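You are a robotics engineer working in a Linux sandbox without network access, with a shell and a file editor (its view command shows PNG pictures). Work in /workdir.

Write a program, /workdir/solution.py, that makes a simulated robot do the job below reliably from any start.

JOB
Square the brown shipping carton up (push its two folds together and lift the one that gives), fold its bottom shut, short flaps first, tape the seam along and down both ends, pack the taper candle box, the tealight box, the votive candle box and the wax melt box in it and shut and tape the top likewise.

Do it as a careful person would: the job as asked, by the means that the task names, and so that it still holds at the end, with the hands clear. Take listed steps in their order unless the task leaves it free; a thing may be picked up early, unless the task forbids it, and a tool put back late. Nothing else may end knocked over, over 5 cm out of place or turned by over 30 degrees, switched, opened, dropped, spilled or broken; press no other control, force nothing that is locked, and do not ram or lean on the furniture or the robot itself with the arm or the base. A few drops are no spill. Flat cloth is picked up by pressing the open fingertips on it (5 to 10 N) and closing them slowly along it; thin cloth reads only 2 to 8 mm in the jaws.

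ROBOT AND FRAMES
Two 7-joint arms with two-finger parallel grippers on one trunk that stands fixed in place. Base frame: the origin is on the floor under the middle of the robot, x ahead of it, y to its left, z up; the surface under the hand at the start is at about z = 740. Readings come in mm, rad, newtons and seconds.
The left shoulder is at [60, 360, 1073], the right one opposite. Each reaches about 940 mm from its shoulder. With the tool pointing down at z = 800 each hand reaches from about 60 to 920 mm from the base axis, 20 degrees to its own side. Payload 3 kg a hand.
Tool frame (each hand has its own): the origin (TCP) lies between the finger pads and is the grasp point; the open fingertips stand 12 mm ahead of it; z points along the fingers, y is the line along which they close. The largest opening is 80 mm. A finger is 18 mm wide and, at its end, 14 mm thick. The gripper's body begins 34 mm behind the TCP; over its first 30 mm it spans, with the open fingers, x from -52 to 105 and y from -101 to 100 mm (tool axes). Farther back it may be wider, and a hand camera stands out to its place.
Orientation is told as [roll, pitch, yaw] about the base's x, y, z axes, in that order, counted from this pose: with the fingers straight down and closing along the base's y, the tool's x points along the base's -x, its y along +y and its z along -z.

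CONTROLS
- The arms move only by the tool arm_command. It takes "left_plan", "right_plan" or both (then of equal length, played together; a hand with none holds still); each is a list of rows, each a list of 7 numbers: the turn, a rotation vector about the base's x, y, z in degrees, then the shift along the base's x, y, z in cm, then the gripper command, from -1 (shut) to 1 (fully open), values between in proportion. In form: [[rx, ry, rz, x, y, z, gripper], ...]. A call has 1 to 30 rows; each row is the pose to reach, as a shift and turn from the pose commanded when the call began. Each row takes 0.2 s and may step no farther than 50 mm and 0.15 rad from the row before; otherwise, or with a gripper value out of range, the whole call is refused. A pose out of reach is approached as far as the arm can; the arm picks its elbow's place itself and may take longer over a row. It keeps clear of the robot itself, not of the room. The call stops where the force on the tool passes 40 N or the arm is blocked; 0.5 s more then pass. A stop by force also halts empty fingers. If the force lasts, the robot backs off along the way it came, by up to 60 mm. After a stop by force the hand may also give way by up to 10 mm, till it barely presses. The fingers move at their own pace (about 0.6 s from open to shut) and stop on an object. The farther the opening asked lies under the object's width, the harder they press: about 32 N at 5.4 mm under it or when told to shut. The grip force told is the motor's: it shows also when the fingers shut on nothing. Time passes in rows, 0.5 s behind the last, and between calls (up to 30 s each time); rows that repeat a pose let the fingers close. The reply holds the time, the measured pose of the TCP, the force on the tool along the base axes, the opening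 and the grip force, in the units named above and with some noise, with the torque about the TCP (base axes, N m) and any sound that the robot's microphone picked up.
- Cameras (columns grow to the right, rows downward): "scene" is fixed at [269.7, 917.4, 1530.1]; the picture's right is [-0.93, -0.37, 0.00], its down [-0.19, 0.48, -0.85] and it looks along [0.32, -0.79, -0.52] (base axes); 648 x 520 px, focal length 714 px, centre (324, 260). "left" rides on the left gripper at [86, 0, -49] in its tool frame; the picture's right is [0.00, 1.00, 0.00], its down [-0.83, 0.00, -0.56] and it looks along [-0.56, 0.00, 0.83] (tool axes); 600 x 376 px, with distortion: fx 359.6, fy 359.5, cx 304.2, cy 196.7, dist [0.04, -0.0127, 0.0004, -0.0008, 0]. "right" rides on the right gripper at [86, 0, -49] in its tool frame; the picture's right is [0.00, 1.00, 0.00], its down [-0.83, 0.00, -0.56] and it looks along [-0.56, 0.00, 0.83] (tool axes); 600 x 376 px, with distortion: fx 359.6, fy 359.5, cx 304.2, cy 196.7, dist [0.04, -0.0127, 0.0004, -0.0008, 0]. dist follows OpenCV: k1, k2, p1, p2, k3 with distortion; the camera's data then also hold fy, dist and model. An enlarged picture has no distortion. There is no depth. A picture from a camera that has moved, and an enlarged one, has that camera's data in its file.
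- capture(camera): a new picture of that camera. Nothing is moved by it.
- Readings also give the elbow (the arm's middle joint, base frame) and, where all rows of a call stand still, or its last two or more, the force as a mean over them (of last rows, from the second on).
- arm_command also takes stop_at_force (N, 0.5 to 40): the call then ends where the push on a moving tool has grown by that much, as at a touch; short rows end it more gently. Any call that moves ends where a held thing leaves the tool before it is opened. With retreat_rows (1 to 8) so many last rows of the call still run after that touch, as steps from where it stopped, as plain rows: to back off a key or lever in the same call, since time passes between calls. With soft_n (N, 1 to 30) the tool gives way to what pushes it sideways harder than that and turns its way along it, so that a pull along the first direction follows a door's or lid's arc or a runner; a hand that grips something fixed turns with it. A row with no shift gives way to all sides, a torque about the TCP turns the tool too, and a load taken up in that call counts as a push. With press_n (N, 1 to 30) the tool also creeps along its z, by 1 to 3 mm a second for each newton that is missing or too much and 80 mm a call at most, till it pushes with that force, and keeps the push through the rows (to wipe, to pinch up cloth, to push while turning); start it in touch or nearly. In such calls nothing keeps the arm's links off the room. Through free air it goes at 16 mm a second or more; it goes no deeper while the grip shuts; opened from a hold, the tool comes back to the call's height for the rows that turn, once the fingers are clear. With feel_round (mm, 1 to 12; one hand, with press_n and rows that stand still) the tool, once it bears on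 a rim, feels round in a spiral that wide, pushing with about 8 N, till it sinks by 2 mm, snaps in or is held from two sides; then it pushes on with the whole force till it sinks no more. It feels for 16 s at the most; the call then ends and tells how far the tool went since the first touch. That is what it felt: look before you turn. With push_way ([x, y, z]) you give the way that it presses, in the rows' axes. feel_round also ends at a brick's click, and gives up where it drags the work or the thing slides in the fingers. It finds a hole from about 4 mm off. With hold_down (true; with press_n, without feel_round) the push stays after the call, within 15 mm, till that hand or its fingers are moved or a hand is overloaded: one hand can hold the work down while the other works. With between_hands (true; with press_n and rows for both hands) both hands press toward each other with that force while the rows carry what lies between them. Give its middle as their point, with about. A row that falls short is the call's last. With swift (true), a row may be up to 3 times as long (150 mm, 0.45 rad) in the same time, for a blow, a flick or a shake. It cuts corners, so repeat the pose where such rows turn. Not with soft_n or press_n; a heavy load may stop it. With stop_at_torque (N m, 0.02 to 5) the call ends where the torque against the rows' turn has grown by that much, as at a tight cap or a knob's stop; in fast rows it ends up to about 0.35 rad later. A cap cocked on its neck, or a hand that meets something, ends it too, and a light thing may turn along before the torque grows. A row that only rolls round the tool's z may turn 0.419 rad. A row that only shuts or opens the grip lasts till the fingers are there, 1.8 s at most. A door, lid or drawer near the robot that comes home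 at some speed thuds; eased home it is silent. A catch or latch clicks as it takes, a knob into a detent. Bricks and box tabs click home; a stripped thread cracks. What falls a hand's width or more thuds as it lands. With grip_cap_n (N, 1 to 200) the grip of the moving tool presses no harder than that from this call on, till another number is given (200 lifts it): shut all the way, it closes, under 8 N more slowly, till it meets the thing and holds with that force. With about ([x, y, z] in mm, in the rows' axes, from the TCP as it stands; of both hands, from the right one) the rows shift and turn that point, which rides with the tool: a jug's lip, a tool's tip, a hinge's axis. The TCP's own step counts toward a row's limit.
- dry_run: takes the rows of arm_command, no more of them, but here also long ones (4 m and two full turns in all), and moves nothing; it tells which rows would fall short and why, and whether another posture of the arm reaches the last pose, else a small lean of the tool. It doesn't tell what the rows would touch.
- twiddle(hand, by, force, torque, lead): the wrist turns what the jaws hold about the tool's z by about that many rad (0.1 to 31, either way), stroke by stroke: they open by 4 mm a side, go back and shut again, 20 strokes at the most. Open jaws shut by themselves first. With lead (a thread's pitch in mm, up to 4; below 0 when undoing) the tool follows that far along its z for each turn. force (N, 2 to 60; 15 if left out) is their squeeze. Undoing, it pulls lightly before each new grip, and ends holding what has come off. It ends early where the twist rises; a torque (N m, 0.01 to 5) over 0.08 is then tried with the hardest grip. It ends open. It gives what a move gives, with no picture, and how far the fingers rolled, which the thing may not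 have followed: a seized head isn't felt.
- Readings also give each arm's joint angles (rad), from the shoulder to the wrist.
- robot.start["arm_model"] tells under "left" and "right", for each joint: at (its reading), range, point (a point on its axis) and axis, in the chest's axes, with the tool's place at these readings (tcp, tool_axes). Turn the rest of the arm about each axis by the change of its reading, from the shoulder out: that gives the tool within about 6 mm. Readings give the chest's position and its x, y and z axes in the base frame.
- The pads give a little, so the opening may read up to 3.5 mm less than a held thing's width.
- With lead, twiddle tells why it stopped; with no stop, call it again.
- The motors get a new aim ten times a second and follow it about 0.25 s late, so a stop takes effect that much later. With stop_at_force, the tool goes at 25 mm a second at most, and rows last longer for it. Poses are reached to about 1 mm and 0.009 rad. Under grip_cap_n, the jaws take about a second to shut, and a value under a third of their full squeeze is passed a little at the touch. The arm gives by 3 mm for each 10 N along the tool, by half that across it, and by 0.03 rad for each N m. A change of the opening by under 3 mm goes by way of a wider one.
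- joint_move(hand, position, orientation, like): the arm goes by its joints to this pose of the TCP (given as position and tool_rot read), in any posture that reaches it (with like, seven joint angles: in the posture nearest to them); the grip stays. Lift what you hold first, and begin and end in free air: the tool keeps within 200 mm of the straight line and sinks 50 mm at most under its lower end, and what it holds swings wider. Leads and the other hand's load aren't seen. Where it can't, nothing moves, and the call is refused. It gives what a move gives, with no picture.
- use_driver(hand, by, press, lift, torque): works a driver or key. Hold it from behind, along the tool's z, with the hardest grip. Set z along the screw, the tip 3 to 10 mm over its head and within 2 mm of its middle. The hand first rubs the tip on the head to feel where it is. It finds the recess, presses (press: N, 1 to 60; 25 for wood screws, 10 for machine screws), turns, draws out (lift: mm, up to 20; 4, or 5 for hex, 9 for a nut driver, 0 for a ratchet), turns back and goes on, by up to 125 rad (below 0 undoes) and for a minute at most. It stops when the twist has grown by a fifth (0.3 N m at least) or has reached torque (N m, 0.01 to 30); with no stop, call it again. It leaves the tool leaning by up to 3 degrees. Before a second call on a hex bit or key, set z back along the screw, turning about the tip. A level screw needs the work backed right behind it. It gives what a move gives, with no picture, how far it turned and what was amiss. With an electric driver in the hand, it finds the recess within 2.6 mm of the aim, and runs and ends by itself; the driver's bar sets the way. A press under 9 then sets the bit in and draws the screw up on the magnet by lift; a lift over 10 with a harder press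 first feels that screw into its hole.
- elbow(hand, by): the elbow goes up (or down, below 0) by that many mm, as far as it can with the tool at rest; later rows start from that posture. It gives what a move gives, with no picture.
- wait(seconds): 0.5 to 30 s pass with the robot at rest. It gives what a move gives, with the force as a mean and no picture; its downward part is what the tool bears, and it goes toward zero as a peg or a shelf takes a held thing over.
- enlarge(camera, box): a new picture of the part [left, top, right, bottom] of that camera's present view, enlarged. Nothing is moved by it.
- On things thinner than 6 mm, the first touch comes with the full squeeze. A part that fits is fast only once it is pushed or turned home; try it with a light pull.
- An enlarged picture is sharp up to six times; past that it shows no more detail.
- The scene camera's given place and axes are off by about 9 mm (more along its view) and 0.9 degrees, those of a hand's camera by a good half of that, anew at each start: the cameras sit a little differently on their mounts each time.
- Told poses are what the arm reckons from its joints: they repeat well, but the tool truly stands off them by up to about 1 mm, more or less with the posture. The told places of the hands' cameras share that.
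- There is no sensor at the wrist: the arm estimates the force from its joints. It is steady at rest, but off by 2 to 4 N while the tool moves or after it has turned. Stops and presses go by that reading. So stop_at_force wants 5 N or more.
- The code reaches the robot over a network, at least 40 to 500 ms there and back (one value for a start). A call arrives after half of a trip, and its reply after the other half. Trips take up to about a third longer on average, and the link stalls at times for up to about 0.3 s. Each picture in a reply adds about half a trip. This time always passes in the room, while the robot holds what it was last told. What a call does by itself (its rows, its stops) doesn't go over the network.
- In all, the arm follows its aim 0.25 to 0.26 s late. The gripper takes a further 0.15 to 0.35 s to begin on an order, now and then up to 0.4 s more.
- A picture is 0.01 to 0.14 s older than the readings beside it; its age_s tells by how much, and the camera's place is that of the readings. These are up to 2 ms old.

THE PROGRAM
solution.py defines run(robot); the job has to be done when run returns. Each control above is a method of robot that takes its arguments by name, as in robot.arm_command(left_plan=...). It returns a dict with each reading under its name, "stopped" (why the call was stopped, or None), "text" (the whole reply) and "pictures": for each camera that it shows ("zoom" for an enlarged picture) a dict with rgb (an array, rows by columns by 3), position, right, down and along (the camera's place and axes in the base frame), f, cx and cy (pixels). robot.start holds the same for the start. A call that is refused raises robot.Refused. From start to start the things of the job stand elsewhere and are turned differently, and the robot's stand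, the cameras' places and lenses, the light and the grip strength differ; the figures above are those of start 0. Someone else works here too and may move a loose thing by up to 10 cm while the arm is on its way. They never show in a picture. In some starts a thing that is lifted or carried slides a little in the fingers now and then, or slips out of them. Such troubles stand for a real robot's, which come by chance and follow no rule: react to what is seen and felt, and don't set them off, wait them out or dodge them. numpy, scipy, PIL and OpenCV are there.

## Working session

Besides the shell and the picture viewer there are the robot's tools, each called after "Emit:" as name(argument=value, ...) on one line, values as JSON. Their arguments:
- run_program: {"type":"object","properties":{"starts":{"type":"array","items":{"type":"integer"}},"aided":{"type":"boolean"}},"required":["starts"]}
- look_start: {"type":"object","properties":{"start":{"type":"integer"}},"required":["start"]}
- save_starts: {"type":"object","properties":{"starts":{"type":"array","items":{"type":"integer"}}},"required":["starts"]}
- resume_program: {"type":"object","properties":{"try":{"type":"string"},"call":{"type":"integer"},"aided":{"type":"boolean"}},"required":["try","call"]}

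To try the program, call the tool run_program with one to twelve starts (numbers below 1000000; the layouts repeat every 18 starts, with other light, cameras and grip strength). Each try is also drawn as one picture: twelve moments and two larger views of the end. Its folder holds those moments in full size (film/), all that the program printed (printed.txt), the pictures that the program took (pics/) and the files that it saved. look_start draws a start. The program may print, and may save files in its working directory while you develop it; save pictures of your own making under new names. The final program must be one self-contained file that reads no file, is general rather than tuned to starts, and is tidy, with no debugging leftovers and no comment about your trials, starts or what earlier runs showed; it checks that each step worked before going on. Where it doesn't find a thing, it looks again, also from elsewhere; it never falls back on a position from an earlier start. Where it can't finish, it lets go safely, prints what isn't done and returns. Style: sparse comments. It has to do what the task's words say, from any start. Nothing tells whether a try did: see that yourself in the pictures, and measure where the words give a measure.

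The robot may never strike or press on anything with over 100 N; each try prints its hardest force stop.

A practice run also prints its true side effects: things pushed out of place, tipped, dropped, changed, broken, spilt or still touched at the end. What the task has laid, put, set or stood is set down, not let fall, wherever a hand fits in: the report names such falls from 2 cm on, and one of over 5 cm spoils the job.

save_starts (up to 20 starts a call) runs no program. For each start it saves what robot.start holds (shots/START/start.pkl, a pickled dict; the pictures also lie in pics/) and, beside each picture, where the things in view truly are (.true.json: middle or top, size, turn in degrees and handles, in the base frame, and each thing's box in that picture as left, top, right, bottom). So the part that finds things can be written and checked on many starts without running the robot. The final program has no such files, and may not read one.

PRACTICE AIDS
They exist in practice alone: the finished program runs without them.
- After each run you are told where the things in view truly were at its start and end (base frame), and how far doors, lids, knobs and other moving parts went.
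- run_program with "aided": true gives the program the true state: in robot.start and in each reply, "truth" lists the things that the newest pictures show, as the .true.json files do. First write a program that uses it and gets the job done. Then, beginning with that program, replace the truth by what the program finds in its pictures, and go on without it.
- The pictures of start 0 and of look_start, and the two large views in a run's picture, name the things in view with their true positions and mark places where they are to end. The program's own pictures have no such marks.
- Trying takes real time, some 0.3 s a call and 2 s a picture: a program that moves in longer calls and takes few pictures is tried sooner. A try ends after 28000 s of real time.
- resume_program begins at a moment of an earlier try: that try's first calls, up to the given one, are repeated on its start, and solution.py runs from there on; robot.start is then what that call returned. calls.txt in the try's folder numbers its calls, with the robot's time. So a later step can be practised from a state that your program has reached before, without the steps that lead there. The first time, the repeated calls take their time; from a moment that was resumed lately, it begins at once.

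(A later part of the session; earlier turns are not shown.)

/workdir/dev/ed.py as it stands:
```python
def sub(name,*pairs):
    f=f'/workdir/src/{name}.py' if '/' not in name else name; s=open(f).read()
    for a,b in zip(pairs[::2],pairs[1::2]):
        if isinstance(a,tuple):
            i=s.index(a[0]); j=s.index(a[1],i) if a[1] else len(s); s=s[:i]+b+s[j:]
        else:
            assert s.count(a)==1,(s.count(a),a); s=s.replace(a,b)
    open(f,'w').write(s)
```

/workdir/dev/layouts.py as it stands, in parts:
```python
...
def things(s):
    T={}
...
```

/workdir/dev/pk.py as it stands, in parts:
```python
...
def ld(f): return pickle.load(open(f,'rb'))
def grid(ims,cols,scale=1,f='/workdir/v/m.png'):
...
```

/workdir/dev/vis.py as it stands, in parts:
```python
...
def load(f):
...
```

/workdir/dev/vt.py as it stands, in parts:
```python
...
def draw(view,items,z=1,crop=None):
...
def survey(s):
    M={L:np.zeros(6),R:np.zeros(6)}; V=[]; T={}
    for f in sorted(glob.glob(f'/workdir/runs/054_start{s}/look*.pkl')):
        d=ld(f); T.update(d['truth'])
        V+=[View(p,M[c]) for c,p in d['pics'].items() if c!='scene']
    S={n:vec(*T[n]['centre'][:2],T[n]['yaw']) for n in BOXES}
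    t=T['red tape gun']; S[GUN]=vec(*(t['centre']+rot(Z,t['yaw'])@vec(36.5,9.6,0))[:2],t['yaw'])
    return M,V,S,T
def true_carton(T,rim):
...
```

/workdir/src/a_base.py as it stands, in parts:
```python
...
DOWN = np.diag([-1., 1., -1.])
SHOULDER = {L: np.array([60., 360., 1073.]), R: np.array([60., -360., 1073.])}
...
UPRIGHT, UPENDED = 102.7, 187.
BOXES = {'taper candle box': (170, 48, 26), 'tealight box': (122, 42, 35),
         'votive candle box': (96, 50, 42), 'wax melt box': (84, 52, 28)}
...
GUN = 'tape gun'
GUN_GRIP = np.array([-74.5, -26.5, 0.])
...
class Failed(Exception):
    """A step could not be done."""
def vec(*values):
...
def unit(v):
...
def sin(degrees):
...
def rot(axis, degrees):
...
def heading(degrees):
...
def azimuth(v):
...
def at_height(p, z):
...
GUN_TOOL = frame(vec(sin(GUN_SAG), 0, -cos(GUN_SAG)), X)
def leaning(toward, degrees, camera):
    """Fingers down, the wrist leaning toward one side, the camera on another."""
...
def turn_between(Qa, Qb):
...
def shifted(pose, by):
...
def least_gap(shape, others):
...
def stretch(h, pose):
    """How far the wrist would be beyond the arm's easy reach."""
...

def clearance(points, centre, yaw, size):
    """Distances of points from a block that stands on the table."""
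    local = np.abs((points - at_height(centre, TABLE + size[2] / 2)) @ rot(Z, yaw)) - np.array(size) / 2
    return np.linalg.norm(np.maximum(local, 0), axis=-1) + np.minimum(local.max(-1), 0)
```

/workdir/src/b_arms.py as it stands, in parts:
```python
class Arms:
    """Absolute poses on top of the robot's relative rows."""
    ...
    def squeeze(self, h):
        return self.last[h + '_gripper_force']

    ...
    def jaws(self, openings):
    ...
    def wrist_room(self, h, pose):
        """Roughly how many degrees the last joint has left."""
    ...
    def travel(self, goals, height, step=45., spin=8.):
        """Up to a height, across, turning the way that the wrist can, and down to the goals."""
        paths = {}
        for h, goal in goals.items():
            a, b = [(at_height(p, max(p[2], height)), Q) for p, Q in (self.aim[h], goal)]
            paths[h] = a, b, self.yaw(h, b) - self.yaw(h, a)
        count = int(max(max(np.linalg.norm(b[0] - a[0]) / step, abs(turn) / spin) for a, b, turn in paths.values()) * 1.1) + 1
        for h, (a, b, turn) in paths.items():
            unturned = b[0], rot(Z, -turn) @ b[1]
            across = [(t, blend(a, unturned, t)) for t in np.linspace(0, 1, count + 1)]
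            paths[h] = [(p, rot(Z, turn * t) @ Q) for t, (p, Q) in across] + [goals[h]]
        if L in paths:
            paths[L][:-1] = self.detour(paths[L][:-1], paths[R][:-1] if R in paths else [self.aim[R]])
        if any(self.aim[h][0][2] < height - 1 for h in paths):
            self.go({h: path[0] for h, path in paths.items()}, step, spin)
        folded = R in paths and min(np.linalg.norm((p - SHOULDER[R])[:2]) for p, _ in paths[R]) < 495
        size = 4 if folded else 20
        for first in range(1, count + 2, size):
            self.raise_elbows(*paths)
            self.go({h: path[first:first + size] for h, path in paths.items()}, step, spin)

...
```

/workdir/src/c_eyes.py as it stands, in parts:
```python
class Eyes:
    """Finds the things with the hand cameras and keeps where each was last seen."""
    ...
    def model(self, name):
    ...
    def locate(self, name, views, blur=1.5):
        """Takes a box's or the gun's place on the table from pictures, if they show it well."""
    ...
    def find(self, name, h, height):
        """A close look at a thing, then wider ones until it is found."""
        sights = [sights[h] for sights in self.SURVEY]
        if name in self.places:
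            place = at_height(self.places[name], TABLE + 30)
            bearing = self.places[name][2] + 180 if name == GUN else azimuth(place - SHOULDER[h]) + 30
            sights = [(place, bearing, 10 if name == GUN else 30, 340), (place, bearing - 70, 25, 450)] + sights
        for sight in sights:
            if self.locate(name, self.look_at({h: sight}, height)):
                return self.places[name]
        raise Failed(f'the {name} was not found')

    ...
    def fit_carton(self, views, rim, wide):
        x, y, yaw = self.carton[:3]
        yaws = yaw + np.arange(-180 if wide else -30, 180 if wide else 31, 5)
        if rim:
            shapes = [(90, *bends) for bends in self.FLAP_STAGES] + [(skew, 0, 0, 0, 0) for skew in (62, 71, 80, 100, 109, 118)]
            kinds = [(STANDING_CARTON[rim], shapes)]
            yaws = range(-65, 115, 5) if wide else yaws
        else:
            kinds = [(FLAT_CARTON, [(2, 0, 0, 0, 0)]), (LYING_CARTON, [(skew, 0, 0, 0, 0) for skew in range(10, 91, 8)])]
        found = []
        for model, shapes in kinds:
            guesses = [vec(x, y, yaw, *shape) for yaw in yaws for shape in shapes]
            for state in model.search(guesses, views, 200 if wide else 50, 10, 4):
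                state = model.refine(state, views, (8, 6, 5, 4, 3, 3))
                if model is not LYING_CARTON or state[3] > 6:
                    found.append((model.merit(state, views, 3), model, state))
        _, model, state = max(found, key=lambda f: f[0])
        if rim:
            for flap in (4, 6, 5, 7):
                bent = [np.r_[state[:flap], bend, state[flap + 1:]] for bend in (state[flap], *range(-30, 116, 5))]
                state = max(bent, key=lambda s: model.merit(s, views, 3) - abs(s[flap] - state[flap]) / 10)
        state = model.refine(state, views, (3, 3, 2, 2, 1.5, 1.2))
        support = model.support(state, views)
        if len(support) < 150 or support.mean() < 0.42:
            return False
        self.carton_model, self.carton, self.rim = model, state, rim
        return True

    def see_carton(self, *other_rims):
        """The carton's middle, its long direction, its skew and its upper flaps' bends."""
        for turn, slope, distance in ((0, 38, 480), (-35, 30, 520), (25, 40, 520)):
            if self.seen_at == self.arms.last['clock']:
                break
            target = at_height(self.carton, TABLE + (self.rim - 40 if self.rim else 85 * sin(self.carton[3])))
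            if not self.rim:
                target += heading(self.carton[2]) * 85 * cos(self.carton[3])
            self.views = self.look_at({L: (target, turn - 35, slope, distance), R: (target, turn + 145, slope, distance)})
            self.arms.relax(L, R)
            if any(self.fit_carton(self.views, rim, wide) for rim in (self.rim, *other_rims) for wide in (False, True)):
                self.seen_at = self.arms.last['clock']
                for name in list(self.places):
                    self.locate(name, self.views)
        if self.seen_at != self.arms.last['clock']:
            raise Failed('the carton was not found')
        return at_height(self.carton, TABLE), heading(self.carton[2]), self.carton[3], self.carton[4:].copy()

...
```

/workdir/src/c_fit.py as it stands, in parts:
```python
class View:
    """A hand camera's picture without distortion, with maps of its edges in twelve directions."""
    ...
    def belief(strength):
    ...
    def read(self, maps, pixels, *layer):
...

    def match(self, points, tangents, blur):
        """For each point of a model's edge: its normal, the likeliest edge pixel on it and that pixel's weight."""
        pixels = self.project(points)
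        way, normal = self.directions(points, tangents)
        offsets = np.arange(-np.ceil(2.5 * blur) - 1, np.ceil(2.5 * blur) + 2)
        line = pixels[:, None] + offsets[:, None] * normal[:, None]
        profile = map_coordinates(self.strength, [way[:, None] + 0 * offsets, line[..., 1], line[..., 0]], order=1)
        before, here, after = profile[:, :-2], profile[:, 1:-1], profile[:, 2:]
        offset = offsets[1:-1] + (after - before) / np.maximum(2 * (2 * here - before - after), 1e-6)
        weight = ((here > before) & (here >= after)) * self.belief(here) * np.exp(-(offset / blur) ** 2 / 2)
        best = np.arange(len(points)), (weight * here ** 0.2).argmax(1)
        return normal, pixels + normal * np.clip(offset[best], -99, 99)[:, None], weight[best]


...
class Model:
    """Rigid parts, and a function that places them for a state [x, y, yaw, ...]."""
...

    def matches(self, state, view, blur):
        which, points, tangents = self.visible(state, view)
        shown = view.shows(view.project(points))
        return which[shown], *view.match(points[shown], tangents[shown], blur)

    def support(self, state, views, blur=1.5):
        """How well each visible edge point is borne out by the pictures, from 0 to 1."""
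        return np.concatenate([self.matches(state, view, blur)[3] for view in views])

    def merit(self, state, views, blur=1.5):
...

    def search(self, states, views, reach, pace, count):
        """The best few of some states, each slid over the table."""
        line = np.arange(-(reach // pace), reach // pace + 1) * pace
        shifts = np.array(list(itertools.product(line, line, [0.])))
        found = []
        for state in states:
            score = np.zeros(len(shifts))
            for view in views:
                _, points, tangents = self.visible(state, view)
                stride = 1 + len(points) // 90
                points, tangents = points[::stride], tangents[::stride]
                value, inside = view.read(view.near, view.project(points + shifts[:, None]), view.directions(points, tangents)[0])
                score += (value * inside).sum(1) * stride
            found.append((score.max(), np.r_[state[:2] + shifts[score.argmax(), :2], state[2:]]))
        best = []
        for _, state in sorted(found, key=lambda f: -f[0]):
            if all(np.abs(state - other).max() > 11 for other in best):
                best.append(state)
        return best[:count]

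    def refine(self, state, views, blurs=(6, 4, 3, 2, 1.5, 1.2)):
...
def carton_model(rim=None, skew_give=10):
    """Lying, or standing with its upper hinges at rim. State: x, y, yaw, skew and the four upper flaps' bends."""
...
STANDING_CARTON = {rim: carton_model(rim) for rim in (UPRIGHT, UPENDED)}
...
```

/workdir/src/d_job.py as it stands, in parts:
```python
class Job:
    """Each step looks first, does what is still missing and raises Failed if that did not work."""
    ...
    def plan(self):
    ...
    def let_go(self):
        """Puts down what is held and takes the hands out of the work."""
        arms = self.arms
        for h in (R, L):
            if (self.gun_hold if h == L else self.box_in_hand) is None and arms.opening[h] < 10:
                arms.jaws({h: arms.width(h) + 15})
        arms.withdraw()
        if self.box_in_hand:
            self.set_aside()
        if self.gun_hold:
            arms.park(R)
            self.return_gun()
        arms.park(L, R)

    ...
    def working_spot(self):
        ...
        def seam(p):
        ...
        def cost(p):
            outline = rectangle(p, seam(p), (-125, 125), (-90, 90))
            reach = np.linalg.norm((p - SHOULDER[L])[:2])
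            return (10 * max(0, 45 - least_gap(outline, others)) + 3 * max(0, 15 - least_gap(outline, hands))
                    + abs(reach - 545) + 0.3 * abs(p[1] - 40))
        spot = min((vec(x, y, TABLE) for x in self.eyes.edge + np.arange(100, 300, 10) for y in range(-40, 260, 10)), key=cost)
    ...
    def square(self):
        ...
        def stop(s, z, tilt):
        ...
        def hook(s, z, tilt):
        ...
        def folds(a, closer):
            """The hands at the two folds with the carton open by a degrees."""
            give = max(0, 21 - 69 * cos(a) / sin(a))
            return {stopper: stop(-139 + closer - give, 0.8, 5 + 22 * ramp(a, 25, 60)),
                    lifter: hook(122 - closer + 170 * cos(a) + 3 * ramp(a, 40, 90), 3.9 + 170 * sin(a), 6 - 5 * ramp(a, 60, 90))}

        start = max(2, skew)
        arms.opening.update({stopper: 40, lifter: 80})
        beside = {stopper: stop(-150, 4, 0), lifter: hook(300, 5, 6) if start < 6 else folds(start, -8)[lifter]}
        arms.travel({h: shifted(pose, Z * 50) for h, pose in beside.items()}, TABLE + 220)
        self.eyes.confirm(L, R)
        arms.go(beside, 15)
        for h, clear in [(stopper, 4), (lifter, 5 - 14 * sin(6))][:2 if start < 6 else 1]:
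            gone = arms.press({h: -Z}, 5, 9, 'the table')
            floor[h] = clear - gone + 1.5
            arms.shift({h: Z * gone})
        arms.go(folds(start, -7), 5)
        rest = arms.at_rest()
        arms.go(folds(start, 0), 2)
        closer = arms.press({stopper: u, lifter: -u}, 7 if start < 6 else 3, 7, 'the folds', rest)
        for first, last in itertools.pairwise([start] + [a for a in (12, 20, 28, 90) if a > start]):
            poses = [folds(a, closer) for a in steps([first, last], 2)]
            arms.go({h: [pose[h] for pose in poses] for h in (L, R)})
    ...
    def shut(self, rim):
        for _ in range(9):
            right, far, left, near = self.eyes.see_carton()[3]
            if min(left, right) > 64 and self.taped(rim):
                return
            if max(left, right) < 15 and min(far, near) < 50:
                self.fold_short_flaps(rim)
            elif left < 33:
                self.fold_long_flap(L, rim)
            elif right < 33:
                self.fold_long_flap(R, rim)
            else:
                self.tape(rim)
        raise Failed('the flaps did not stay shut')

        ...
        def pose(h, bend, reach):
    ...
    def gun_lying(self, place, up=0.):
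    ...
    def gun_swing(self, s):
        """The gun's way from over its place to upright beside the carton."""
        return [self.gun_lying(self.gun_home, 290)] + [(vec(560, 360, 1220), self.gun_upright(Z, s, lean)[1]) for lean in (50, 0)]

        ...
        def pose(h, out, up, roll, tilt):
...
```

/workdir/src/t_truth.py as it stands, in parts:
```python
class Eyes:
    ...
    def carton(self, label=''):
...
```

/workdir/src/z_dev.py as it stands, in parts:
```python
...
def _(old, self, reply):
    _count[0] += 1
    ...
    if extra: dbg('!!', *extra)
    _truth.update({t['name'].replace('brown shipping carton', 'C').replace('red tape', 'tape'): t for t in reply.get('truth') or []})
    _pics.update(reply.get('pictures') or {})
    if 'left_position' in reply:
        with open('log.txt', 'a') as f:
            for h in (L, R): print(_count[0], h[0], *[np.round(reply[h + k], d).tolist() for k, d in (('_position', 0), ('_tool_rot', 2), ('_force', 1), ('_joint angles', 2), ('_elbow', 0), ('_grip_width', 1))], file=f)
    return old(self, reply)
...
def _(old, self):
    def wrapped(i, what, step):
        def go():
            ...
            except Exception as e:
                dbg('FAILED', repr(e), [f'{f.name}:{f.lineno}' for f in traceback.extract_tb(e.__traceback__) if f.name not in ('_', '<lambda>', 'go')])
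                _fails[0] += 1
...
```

```bash
cd /workdir && grep -E "^(16[6-9]|17[0-4]) l" runs/056_start13/log.txt; cat dev/k3.py | head -60; python3 - <<'E'
exec(open('/workdir/dev/vt.py').read())
d=ld(glob.glob('runs/057_start1/look_13[3-7]*')[0]); M=d['eyes']['mounts']; V=[View(p,M[c],d['widths'][c]) for c,p in d['pics'].items()]
m=STANDING_CARTON[UPENDED]; st=m.refine(vec(459,5,26,80,0,0,0,0),V)
print([round(m.merit(np.r_[st[:4],b,st[5:]],V,3)) for b in range(-30,116,5)])
grid([draw(v,[(m,np.r_[st[:4],b,st[5:]])],2,600) for b in (0,85) for v in V],4,.7)
E
```

```text
166 l [374.0, 212.0, 1223.0] [-0.0, -0.07, -0.61] [1.2, 1.3, -1.9] [0.01, -0.75, 0.29, 2.34, 0.22, 1.47, -0.39] [-97.0, 338.0, 1358.0] 80.0
167 l [374.0, 211.0, 1223.0] [-0.0, -0.07, -0.61] [1.0, 2.0, 0.2] [0.01, -0.75, 0.29, 2.34, 0.22, 1.47, -0.39] [-97.0, 338.0, 1358.0] 80.0
168 l [375.0, 211.0, 1223.0] [-0.0, -0.07, -0.61] [2.3, 1.3, 0.2] [0.01, -0.75, 0.29, 2.34, 0.22, 1.47, -0.39] [-97.0, 338.0, 1358.0] 80.0
169 l [374.0, 211.0, 1223.0] [-0.0, -0.07, -0.61] [1.3, 1.4, 0.1] [0.01, -0.75, 0.29, 2.34, 0.22, 1.47, -0.39] [-97.0, 338.0, 1358.0] 80.0
170 l [824.0, 189.0, 1057.0] [-0.0, 0.37, -3.06] [1.9, 3.0, 1.8] [0.0, 0.61, 0.32, 1.37, -0.39, 0.86, -2.62] [304.0, 334.0, 1288.0] 80.0
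171 l [869.0, 188.0, 1026.0] [-0.0, 0.42, 2.98] [3.4, 3.7, 1.4] [-0.04, 0.79, 0.38, 1.2, -0.39, 0.79, -2.91] [339.0, 340.0, 1242.0] 80.0
172 l [869.0, 188.0, 1025.0] [-0.0, 0.42, 2.98] [2.7, 4.0, 0.1] [-0.04, 0.79, 0.38, 1.2, -0.39, 0.79, -2.91] [339.0, 340.0, 1242.0] 80.0
174 l [859.0, 204.0, 1019.0] [0.0, 0.44, -2.02] [1.8, 2.9, 2.1] [0.3, 1.16, 0.0, 0.43, -0.43, 1.49, -1.71] [369.0, 266.0, 1125.0] 40.0
exec(open('/workdir/dev/kin2.py').read())
exec(open('/workdir/src/a_base.py').read())
import sys; sys.path.insert(0,'/workdir/dev'); from layouts import things
GUN_TOOL = frame(vec(sin(GUN_SAG), 0, -cos(GUN_SAG)), X)
[276, 281, 265, 267, 269, 286, 316, 302, 270, 266, 268, 263, 257, 255, 256, 272, 289, 285, 286, 286, 287, 300, 316, 326, 312, 301, 299, 307, 318, 320]
```

View /workdir/v/m.png

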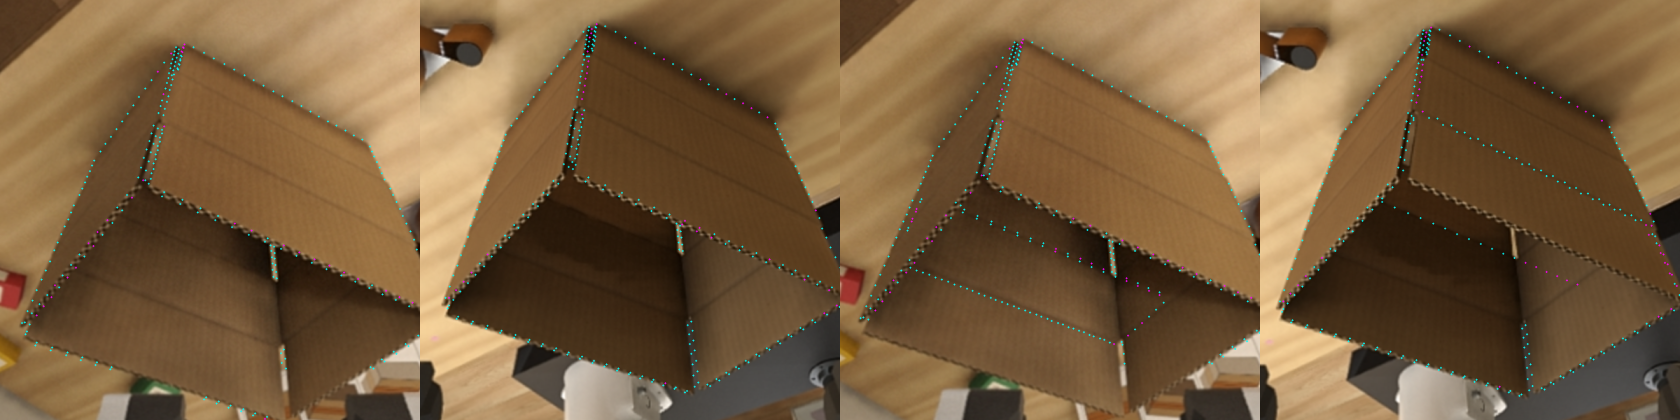

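```bash
cd /workdir && python3 - <<'E'
exec(open('dev/ed.py').read())
sub('c_fit',"def match(self, points, tangents, blur):","def match(self, points, tangents, blur, contrast=1.):","* self.belief(here) *","* self.belief(here / contrast) *",
"def matches(self, state, view, blur):","def matches(self, state, view, blur, contrast=1.):","tangents[shown], blur)","tangents[shown], blur, contrast)",
("    def support(","    def search("),'''    def support(self, state, views, blur=1.5, contrast=1., part=None):
        """How well each visible edge point is borne out by the pictures, from 0 to 1."""
        matches = [self.matches(state, view, blur, contrast) for view in views]
        return np.concatenate([weight if part is None else weight[self.owner[which] == part] for which, _, _, weight in matches])

    def merit(self, *arguments):
        return (self.support(*arguments) - 0.3).sum()

''')
sub('c_eyes',"found.append((model.merit(state, views, 3), model, state))","found.append((model.merit(state, views, 3, 3), model, state))",
"key=lambda s: model.merit(s, views, 3) - abs(s[flap] - state[flap]) / 10)","key=lambda s: (model.support(s, views, 3, 4, flap) - 0.4).sum() - abs(s[flap] - state[flap]) / 10)")
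exec(open('/workdir/dev/vt.py').read())
from layouts import things
G=[(s,vec(*(t['centre']+rot(Z,t['yaw'])@vec(36.5,9.6,0))[:2],t['yaw'])) for s in range(18) if (t:=things(s).get('red tape gun'))]+[(0,vec(902,140,-79)),(14,vec(861,263,-72))]
print([(s,g.round().tolist(),[round(stretch(L,(at_height(g,769+z)+rot(Z,g[2])@GUN_GRIP,rot(Z,g[2])@GUN_TOOL))) for z in (0,290)]) for s,g in G])
E
cat > dev/tc.py <<'E'
exec(open('/workdir/dev/vt.py').read())
M4={'left': vec(-3.1,  1.2,  3.3, -0.3,  0.2,  0.5), 'right': vec(-4.5,  1.7, -8.8,  0.2, -0.2, -0.5)}
e=Eyes(None,None); out=[]
for f in sorted(sum([glob.glob(f'runs/{p}*/look*{l}.pkl') for p in sys.argv[1:] for l in('standing','see_carton')],[])):
    d=ld(f); M=d['eyes']['mounts'] if 'eyes' in d else M4; t0=time.time(); V=[View(p,M[c],d.get('widths',{}).get(c,80)) for c,p in d['pics'].items()]
    rim=d['eyes']['rim'] if 'eyes' in d else UPENDED if int(f[-16:-13])<250 else UPRIGHT
    t=true_carton(d['truth'],rim)
    if t is None: continue
    e.carton=np.nan_to_num(t)+np.r_[np.random.uniform(-15,15,3),np.zeros(5)]; ok=e.fit_carton(V,rim,False); err=e.carton-t
    sup=e.carton_model.support(e.carton,V).mean(); out.append([*np.abs(err[:4]),sup,time.time()-t0])
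    if not ok or np.abs(err[:4]).max()>2 or np.nanmax(np.abs(err))>6: print(f[5:30],ok,err,e.carton[4:].round(),round(sup,2))
print(len(out),np.max(out,0),np.min(out,0)[4].round(2),np.mean(out,0))
E
python3 dev/tc.py 0
```

```text
[(1, [697.0, 188.0, -84.0], [-186, -175]), (4, [770.0, 237.0, -80.0], [-125, -116]), (5, [870.0, 237.0, -80.0], [-27, -19]), (6, [701.0, 225.0, -76.0], [-203, -193]), (7, [771.0, 240.0, -99.0], [-71, -56]), (8, [786.0, 104.0, -79.0], [-104, -98]), (9, [786.0, 220.0, -82.0], [-105, -95]), (10, [770.0, 137.0, -80.0], [-122, -115]), (11, [896.0, 137.0, -63.0], [-36, -35]), (12, [770.0, 237.0, -80.0], [-125, -116]), (13, [870.0, 187.0, -80.0], [-28, -20]), (15, [744.0, 292.0, -75.0], [-159, -149]), (17, [793.0, 210.0, -69.0], [-130, -125]), (0, [902.0, 140.0, -79.0], [4, 10]), (14, [861.0, 263.0, -72.0], [-55, -49])]
048_start4/look_229_stand True [ 0.6  0.2 -0.2 -0.2 17.3 11.5 16.3 13.1] [108. 102. 107. 103.] 0.65
052_start4/look_493_stand True [ -0.   -0.1  -0.1  -0.1 -18.1   3.4  18.3  10. ] [ 72.  93. 109. 100.] 0.64
35 [1.9 1.4 1.1 0.9 0.8 2.6] 0.64 [0.5 0.5 0.3 0.2 0.8 2.1]
```

```bash
cd /workdir && grep "^q" runs/046*/printed.txt; python3 - <<'E'
exec(open('dev/ed.py').read())
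sub('c_eyes',"*range(-30, 116, 5))]","*range(-30, 91, 5))]",
("            bearing = self.places[name][2] + 180","        for sight in sights"),"""            bearing = azimuth(place - SHOULDER[h]) + 30
            sights = [(place, bearing, 34, 340), (place, bearing - 70, 30, 450)] + sights
""",
"""                for name in list(self.places):
                    self.locate(name, self.views)
""","""                for name, place in list(self.places.items()):
                    if self.model(name).merit(place, self.views, 1.5, 2) < 10:
                        self.locate(name, self.views)
""")
sub('d_job',"if max(left, right) < 15 and min(far, near) < 50:\n","if max(left, right) < 15 and min(far, near) < 50:\n",
"            elif left < 33:","            elif max(far, near) < 50:\n                raise Failed('a long flap is in before the short ones')\n            elif left < 33:",
"{stopper: stop(-150, 4, 0), lifter: hook(300, 5, 6)","{stopper: stop(-150, 2.5, 0), lifter: hook(300, 4, 6)","[(stopper, 4), (lifter, 5 - 14 * sin(6))][:2 if start < 6 else 1]","(L, R) if start < 6 else (stopper,)","for h, clear in","for h in","clear - gone + 1.5","4 - gone")
E
cat > dev/fake.py <<'E'
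import sys,traceback; sys.path.insert(0,'/workdir/dev')
from layouts import things
exec(''.join(open(f'/workdir/src/{n}.py').read() for n in ('a_base','b_arms','c_fit','c_eyes','d_job')))
np.set_printoptions(precision=0,suppress=True,linewidth=200)
GUNS={0:(902,140,-79),14:(861,263,-72),2:(770,237,-80),3:(770,237,-80),16:(770,237,-80)}
exec(open('/workdir/dev/known.py').read())
class Rob:
    class Refused(Exception): pass
    def __init__(s):
        s.P={L:(vec(538,153,1020),DOWN),R:(vec(442,-348,1049),DOWN)}; s.w={L:80,R:80}; s.t=0; s.bad={}; s.start=s.rep(); s.n=0
    def rep(s):
        d=dict(clock=s.t,stopped=None,text='')
        for h,(p,Q) in s.P.items():
            d.update({h+'_position':p,h+'_tool_rot':Rotation.from_matrix(Q@DOWN).as_euler('xyz'),h+'_force':vec(0,0,0),h+'_grip_width':s.w[h],h+'_gripper_force':0,h+'_joint angles':[0]*7,h+'_elbow':SHOULDER[h]+Z*300})
        return d
    def arm_command(s,left_plan=None,right_plan=None,**k):
        where=[f'{f.name}' for f in traceback.extract_stack() if hasattr(Job,f.name)][-1:]
        for h,plan in((L,left_plan),(R,right_plan)):
            if not plan: continue
            p,Q=s.P[h]; n=len(plan)
            for r in plan:
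                new=p+vec(*r[3:6])*10,Rotation.from_rotvec(r[:3],degrees=True).as_matrix()@Q
                assert np.linalg.norm(new[0]-s.P[h][0])<=50 and np.linalg.norm(turn_between(new[1],s.P[h][1]))<=.15
                s.P[h]=new
                for kind,v in(('far',stretch(h,new)),('wrist',-Arms.wrist_room(Arms,h,new) if new[1][2,2]<-.8 else -1),('wall',WALL+60-min(new[0][1],(new[0]-200*new[1][:,2])[1]))):
                    if v>0: key=(*where,h[0],kind); s.bad[key]=max(s.bad.get(key,0),round(v))
            s.w[h]=max(22,(r[6]+1)*40)
        s.t+=n*.2+.8; s.n+=1; return s.rep()
    def wait(s,seconds): s.t+=seconds+.3; return s.rep()
Arms.press=lambda s,*a:3.; Arms.grip=lambda s,h,*a:s.jaws({h:0}); Arms.at_rest=lambda s:{h:-5*heading(J.eyes.carton[2]) for h in(L,R)}
Eyes.look=lambda s,*h,**k:(s.arms.wait(),[None]*len(h))[1]; Eyes.confirm=lambda *a,**k:None; Eyes.locate=lambda *a:True; Eyes.fit_carton=lambda *a:True; Model.merit=lambda *a:99
Eyes.held_gun=lambda s:np.zeros(6); Eyes.tape_cover=lambda *a:np.ones(3)
Eyes.in_carton=lambda s,n:(s.places.pop(n),1)[1]
def after(n,f):
    old=getattr(Job,n); setattr(Job,n,lambda s,*a:(old(s,*a),f(s.eyes.carton,*a))[0])
def short(c,rim):
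    if rim==UPENDED: c[2]-=7; c[:2]+=(-3,-3)
    c[[5,7]]=62
after('fold_short_flaps',short); after('fold_long_flap',lambda c,h,r:c.__setitem__(6 if h==L else 4,42)); after('tape',lambda c,r:c.__setitem__(slice(4,8),90))
_f=Job.fetch; Job.fetch=lambda s,n:(print('fetch',n[:3],end=' '),_f(s,n))
import warnings; warnings.simplefilter('ignore')
for lay in map(int,sys.argv[1:]) if sys.argv[1:] else range(18):
    T=things(lay); t=T.get('red tape gun'); WALL=WALLS.get(lay,min(-535,min(T[n]['centre'][1] for n in BOXES)-62))
    def wo(e,v):
        c=T['C']; e.carton=vec(*c['centre'][:2],c['yaw'],2,0,0,0,0); e.places={n:vec(*T[n]['centre'][:2],T[n]['yaw']) for n in BOXES}
        e.places[GUN]=vec(*(t['centre']+rot(Z,t['yaw'])@vec(36.5,9.6,0))[:2],t['yaw']) if t else vec(*GUNS[lay])
        e.edge=EDGES.get(lay,float(np.interp(c['centre'][0],(400,530,575,630),(240,340,400,440)))); e.wall=WALL
    Eyes.work_out=wo; r=Rob(); J=Job(r); print(lay,end=': ')
    try:
        for what,step in J.plan(): step()
    except Failed as e: print('FAILED',what,e,end=' ')
    print('t',round(r.t),J.eyes.carton[:3],*['/'.join(k)+f' {v};' for k,v in r.bad.items()])
E
echo "EDGES={0:440,1:242,4:340,13:440,10:344,12:341,14:392}; WALLS={0:-584,1:-582,4:-536,13:-584,10:-633,12:-537,14:-530}" > dev/known.py; python3 dev/fake.py
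```

```text
q [-0.367, 0.869, 0.422, 1.728, 0.3, 0.571, 1.4]
0: fetch tea t 880 [537.  97.  31.] take_gun/l/far 33; tape/l/far 10; tape/r/far 30; return_gun/l/far 10; shut/l/far 11; turn_over/l/wrist 16; r/far 8;
1: t 896 [469.   7.  19.] turn_over/l/wrist 15;
2: t 871 [497.  37.  23.] turn_over/l/wrist 16;
3: fetch wax t 878 [510.  57.  25.] turn_over/l/wrist 16; r/far 21;
4: fetch tea t 892 [487.  27.  21.] turn_over/l/wrist 16;
5: fetch tea t 892 [510.  47.  25.] turn_over/r/far 3; turn_over/l/wrist 16; pick/r/far 3; r/far 14;
6: t 887 [489.  27.  22.] turn_over/l/wrist 16;
7: fetch tea t 909 [497.  37.  23.] turn_over/l/wrist 16;
8: fetch tap fetch wax t 940 [493.  37.  23.] turn_over/l/wrist 15;
9: t 890 [495.  37.  23.] turn_over/l/wrist 16;
10: t 890 [501.  37.  23.] turn_over/l/wrist 16;
11: fetch tea t 893 [530.  87.  29.] take_gun/l/far 16; take_gun/l/wrist 10; tape/l/wrist 10; tape/r/far 15; return_gun/l/wrist 10; shut/l/wrist 9; turn_over/l/wrist 16; r/far 18;
12: Traceback (most recent call last):
  File "/workdir/dev/fake.py", line 50, in <module>
    for what,step in J.plan(): step()
                               ~~~~^^
  File "<string>", line 650, in survey
  File "/workdir/dev/fake.py", line 45, in wo
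    c=T['C']; e.carton=vec(*c['centre'][:2],c['yaw'],2,0,0,0,0); e.places={n:vec(*T[n]['centre'][:2],T[n]['yaw']) for n in BOXES}
      ~^^^^^
KeyError: 'C'
```

```bash
cd /workdir && python3 - <<'E'
exec(open('dev/ed.py').read())
sub('b_arms',"        if any(self.aim[h][0][2] < height - 1","""        for h, path in paths.items():
            path[:-1] = [drawn_in(h, pose) for pose in path[:-1]]
        if any(self.aim[h][0][2] < height - 1""")
sub('a_base',"def clearance(",'''def drawn_in(h, pose):
    return shifted(pose, 1.1 * max(0, stretch(h, pose)) * unit(at_height(SHOULDER[h] - pose[0], 0)))


def clearance(''')
sub('d_job',"""            return (10 * max(0, 45 - least_gap(outline, others)) + 3 * max(0, 15 - least_gap(outline, hands))
                    + abs(reach - 545) + 0.3 * abs(p[1] - 40))""","""            holder = p + heading(seam(p)) * 90 + Z * 220, leaning(heading(seam(p) - 45), 30, X)
            return (10 * max(0, 45 - least_gap(outline, others)) + 3 * max(0, 15 - least_gap(outline, hands))
                    + abs(reach - 545) + 0.3 * abs(p[1] - 40) + 3 * max(0, stretch(R, holder)))""",
"return [self.gun_lying(self.gun_home, 290)]","return [drawn_in(L, self.gun_lying(self.gun_home, 290))]")
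sub('./dev/fake.py',"c=T['C'];","c=T.get('C',dict(centre=(510,182),yaw=89));")
E
python3 dev/fake.py 0 5 11 12 13 14 15 16 17 | sed 's/turn_over.l.wrist 1[56];//'; python3 -c "
import pickle; d=pickle.load(open('/workdir/shots/0/start.pkl','rb')); print([j['range'] for j in d['arm_model']['left']['joints']])"
```

```text
0: fetch tea t 889 [537.  57.  27.] take_gun/l/far 4; tape/r/far 1; return_gun/l/far 4; 
5: fetch tea t 892 [510.  47.  25.] 
11: fetch tea t 892 [530.  57.  27.] take_gun/l/wrist 10; tape/l/wrist 10; return_gun/l/wrist 10; shut/l/wrist 9; 
12: t 857 [458. 137.  30.] turn_over/l/wrist 11;
13: fetch tea fetch vot t 913 [537.  57.  27.] tape/r/far 1; 
14: fetch tea FAILED packing the tealight box the tealight box is out of reach t 492 [499.  37.  23.] 
15: t 858 [502.  37.  23.] 
16: fetch tea t 902 [513.  57.  26.] 
17: fetch vot t 907 [499.  37.  23.] Traceback (most recent call last):
  File "<string>", line 2, in <module>
    import pickle; d=pickle.load(open('/workdir/shots/0/start.pkl','rb')); print([j['range'] for j in d['arm_model']['left']['joints']])
                                                                                                      ~~~~~~~~~~~~~~~~~~~~~~^^^^^^^^^^
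KeyError: 'joints'
```

```bash
cd /workdir; ls; wc -l src/*
```

```text
__pycache__
b
d
dev
mk
mont.py
pics
runs
shots
solution.py
src
start0
v
  149 src/a_base.py
  189 src/b_arms.py
  214 src/c_eyes.py
  271 src/c_fit.py
  555 src/d_job.py
  438 src/d_job.work
   79 src/t_truth.py
   86 src/z_dev.py
 1981 total
```

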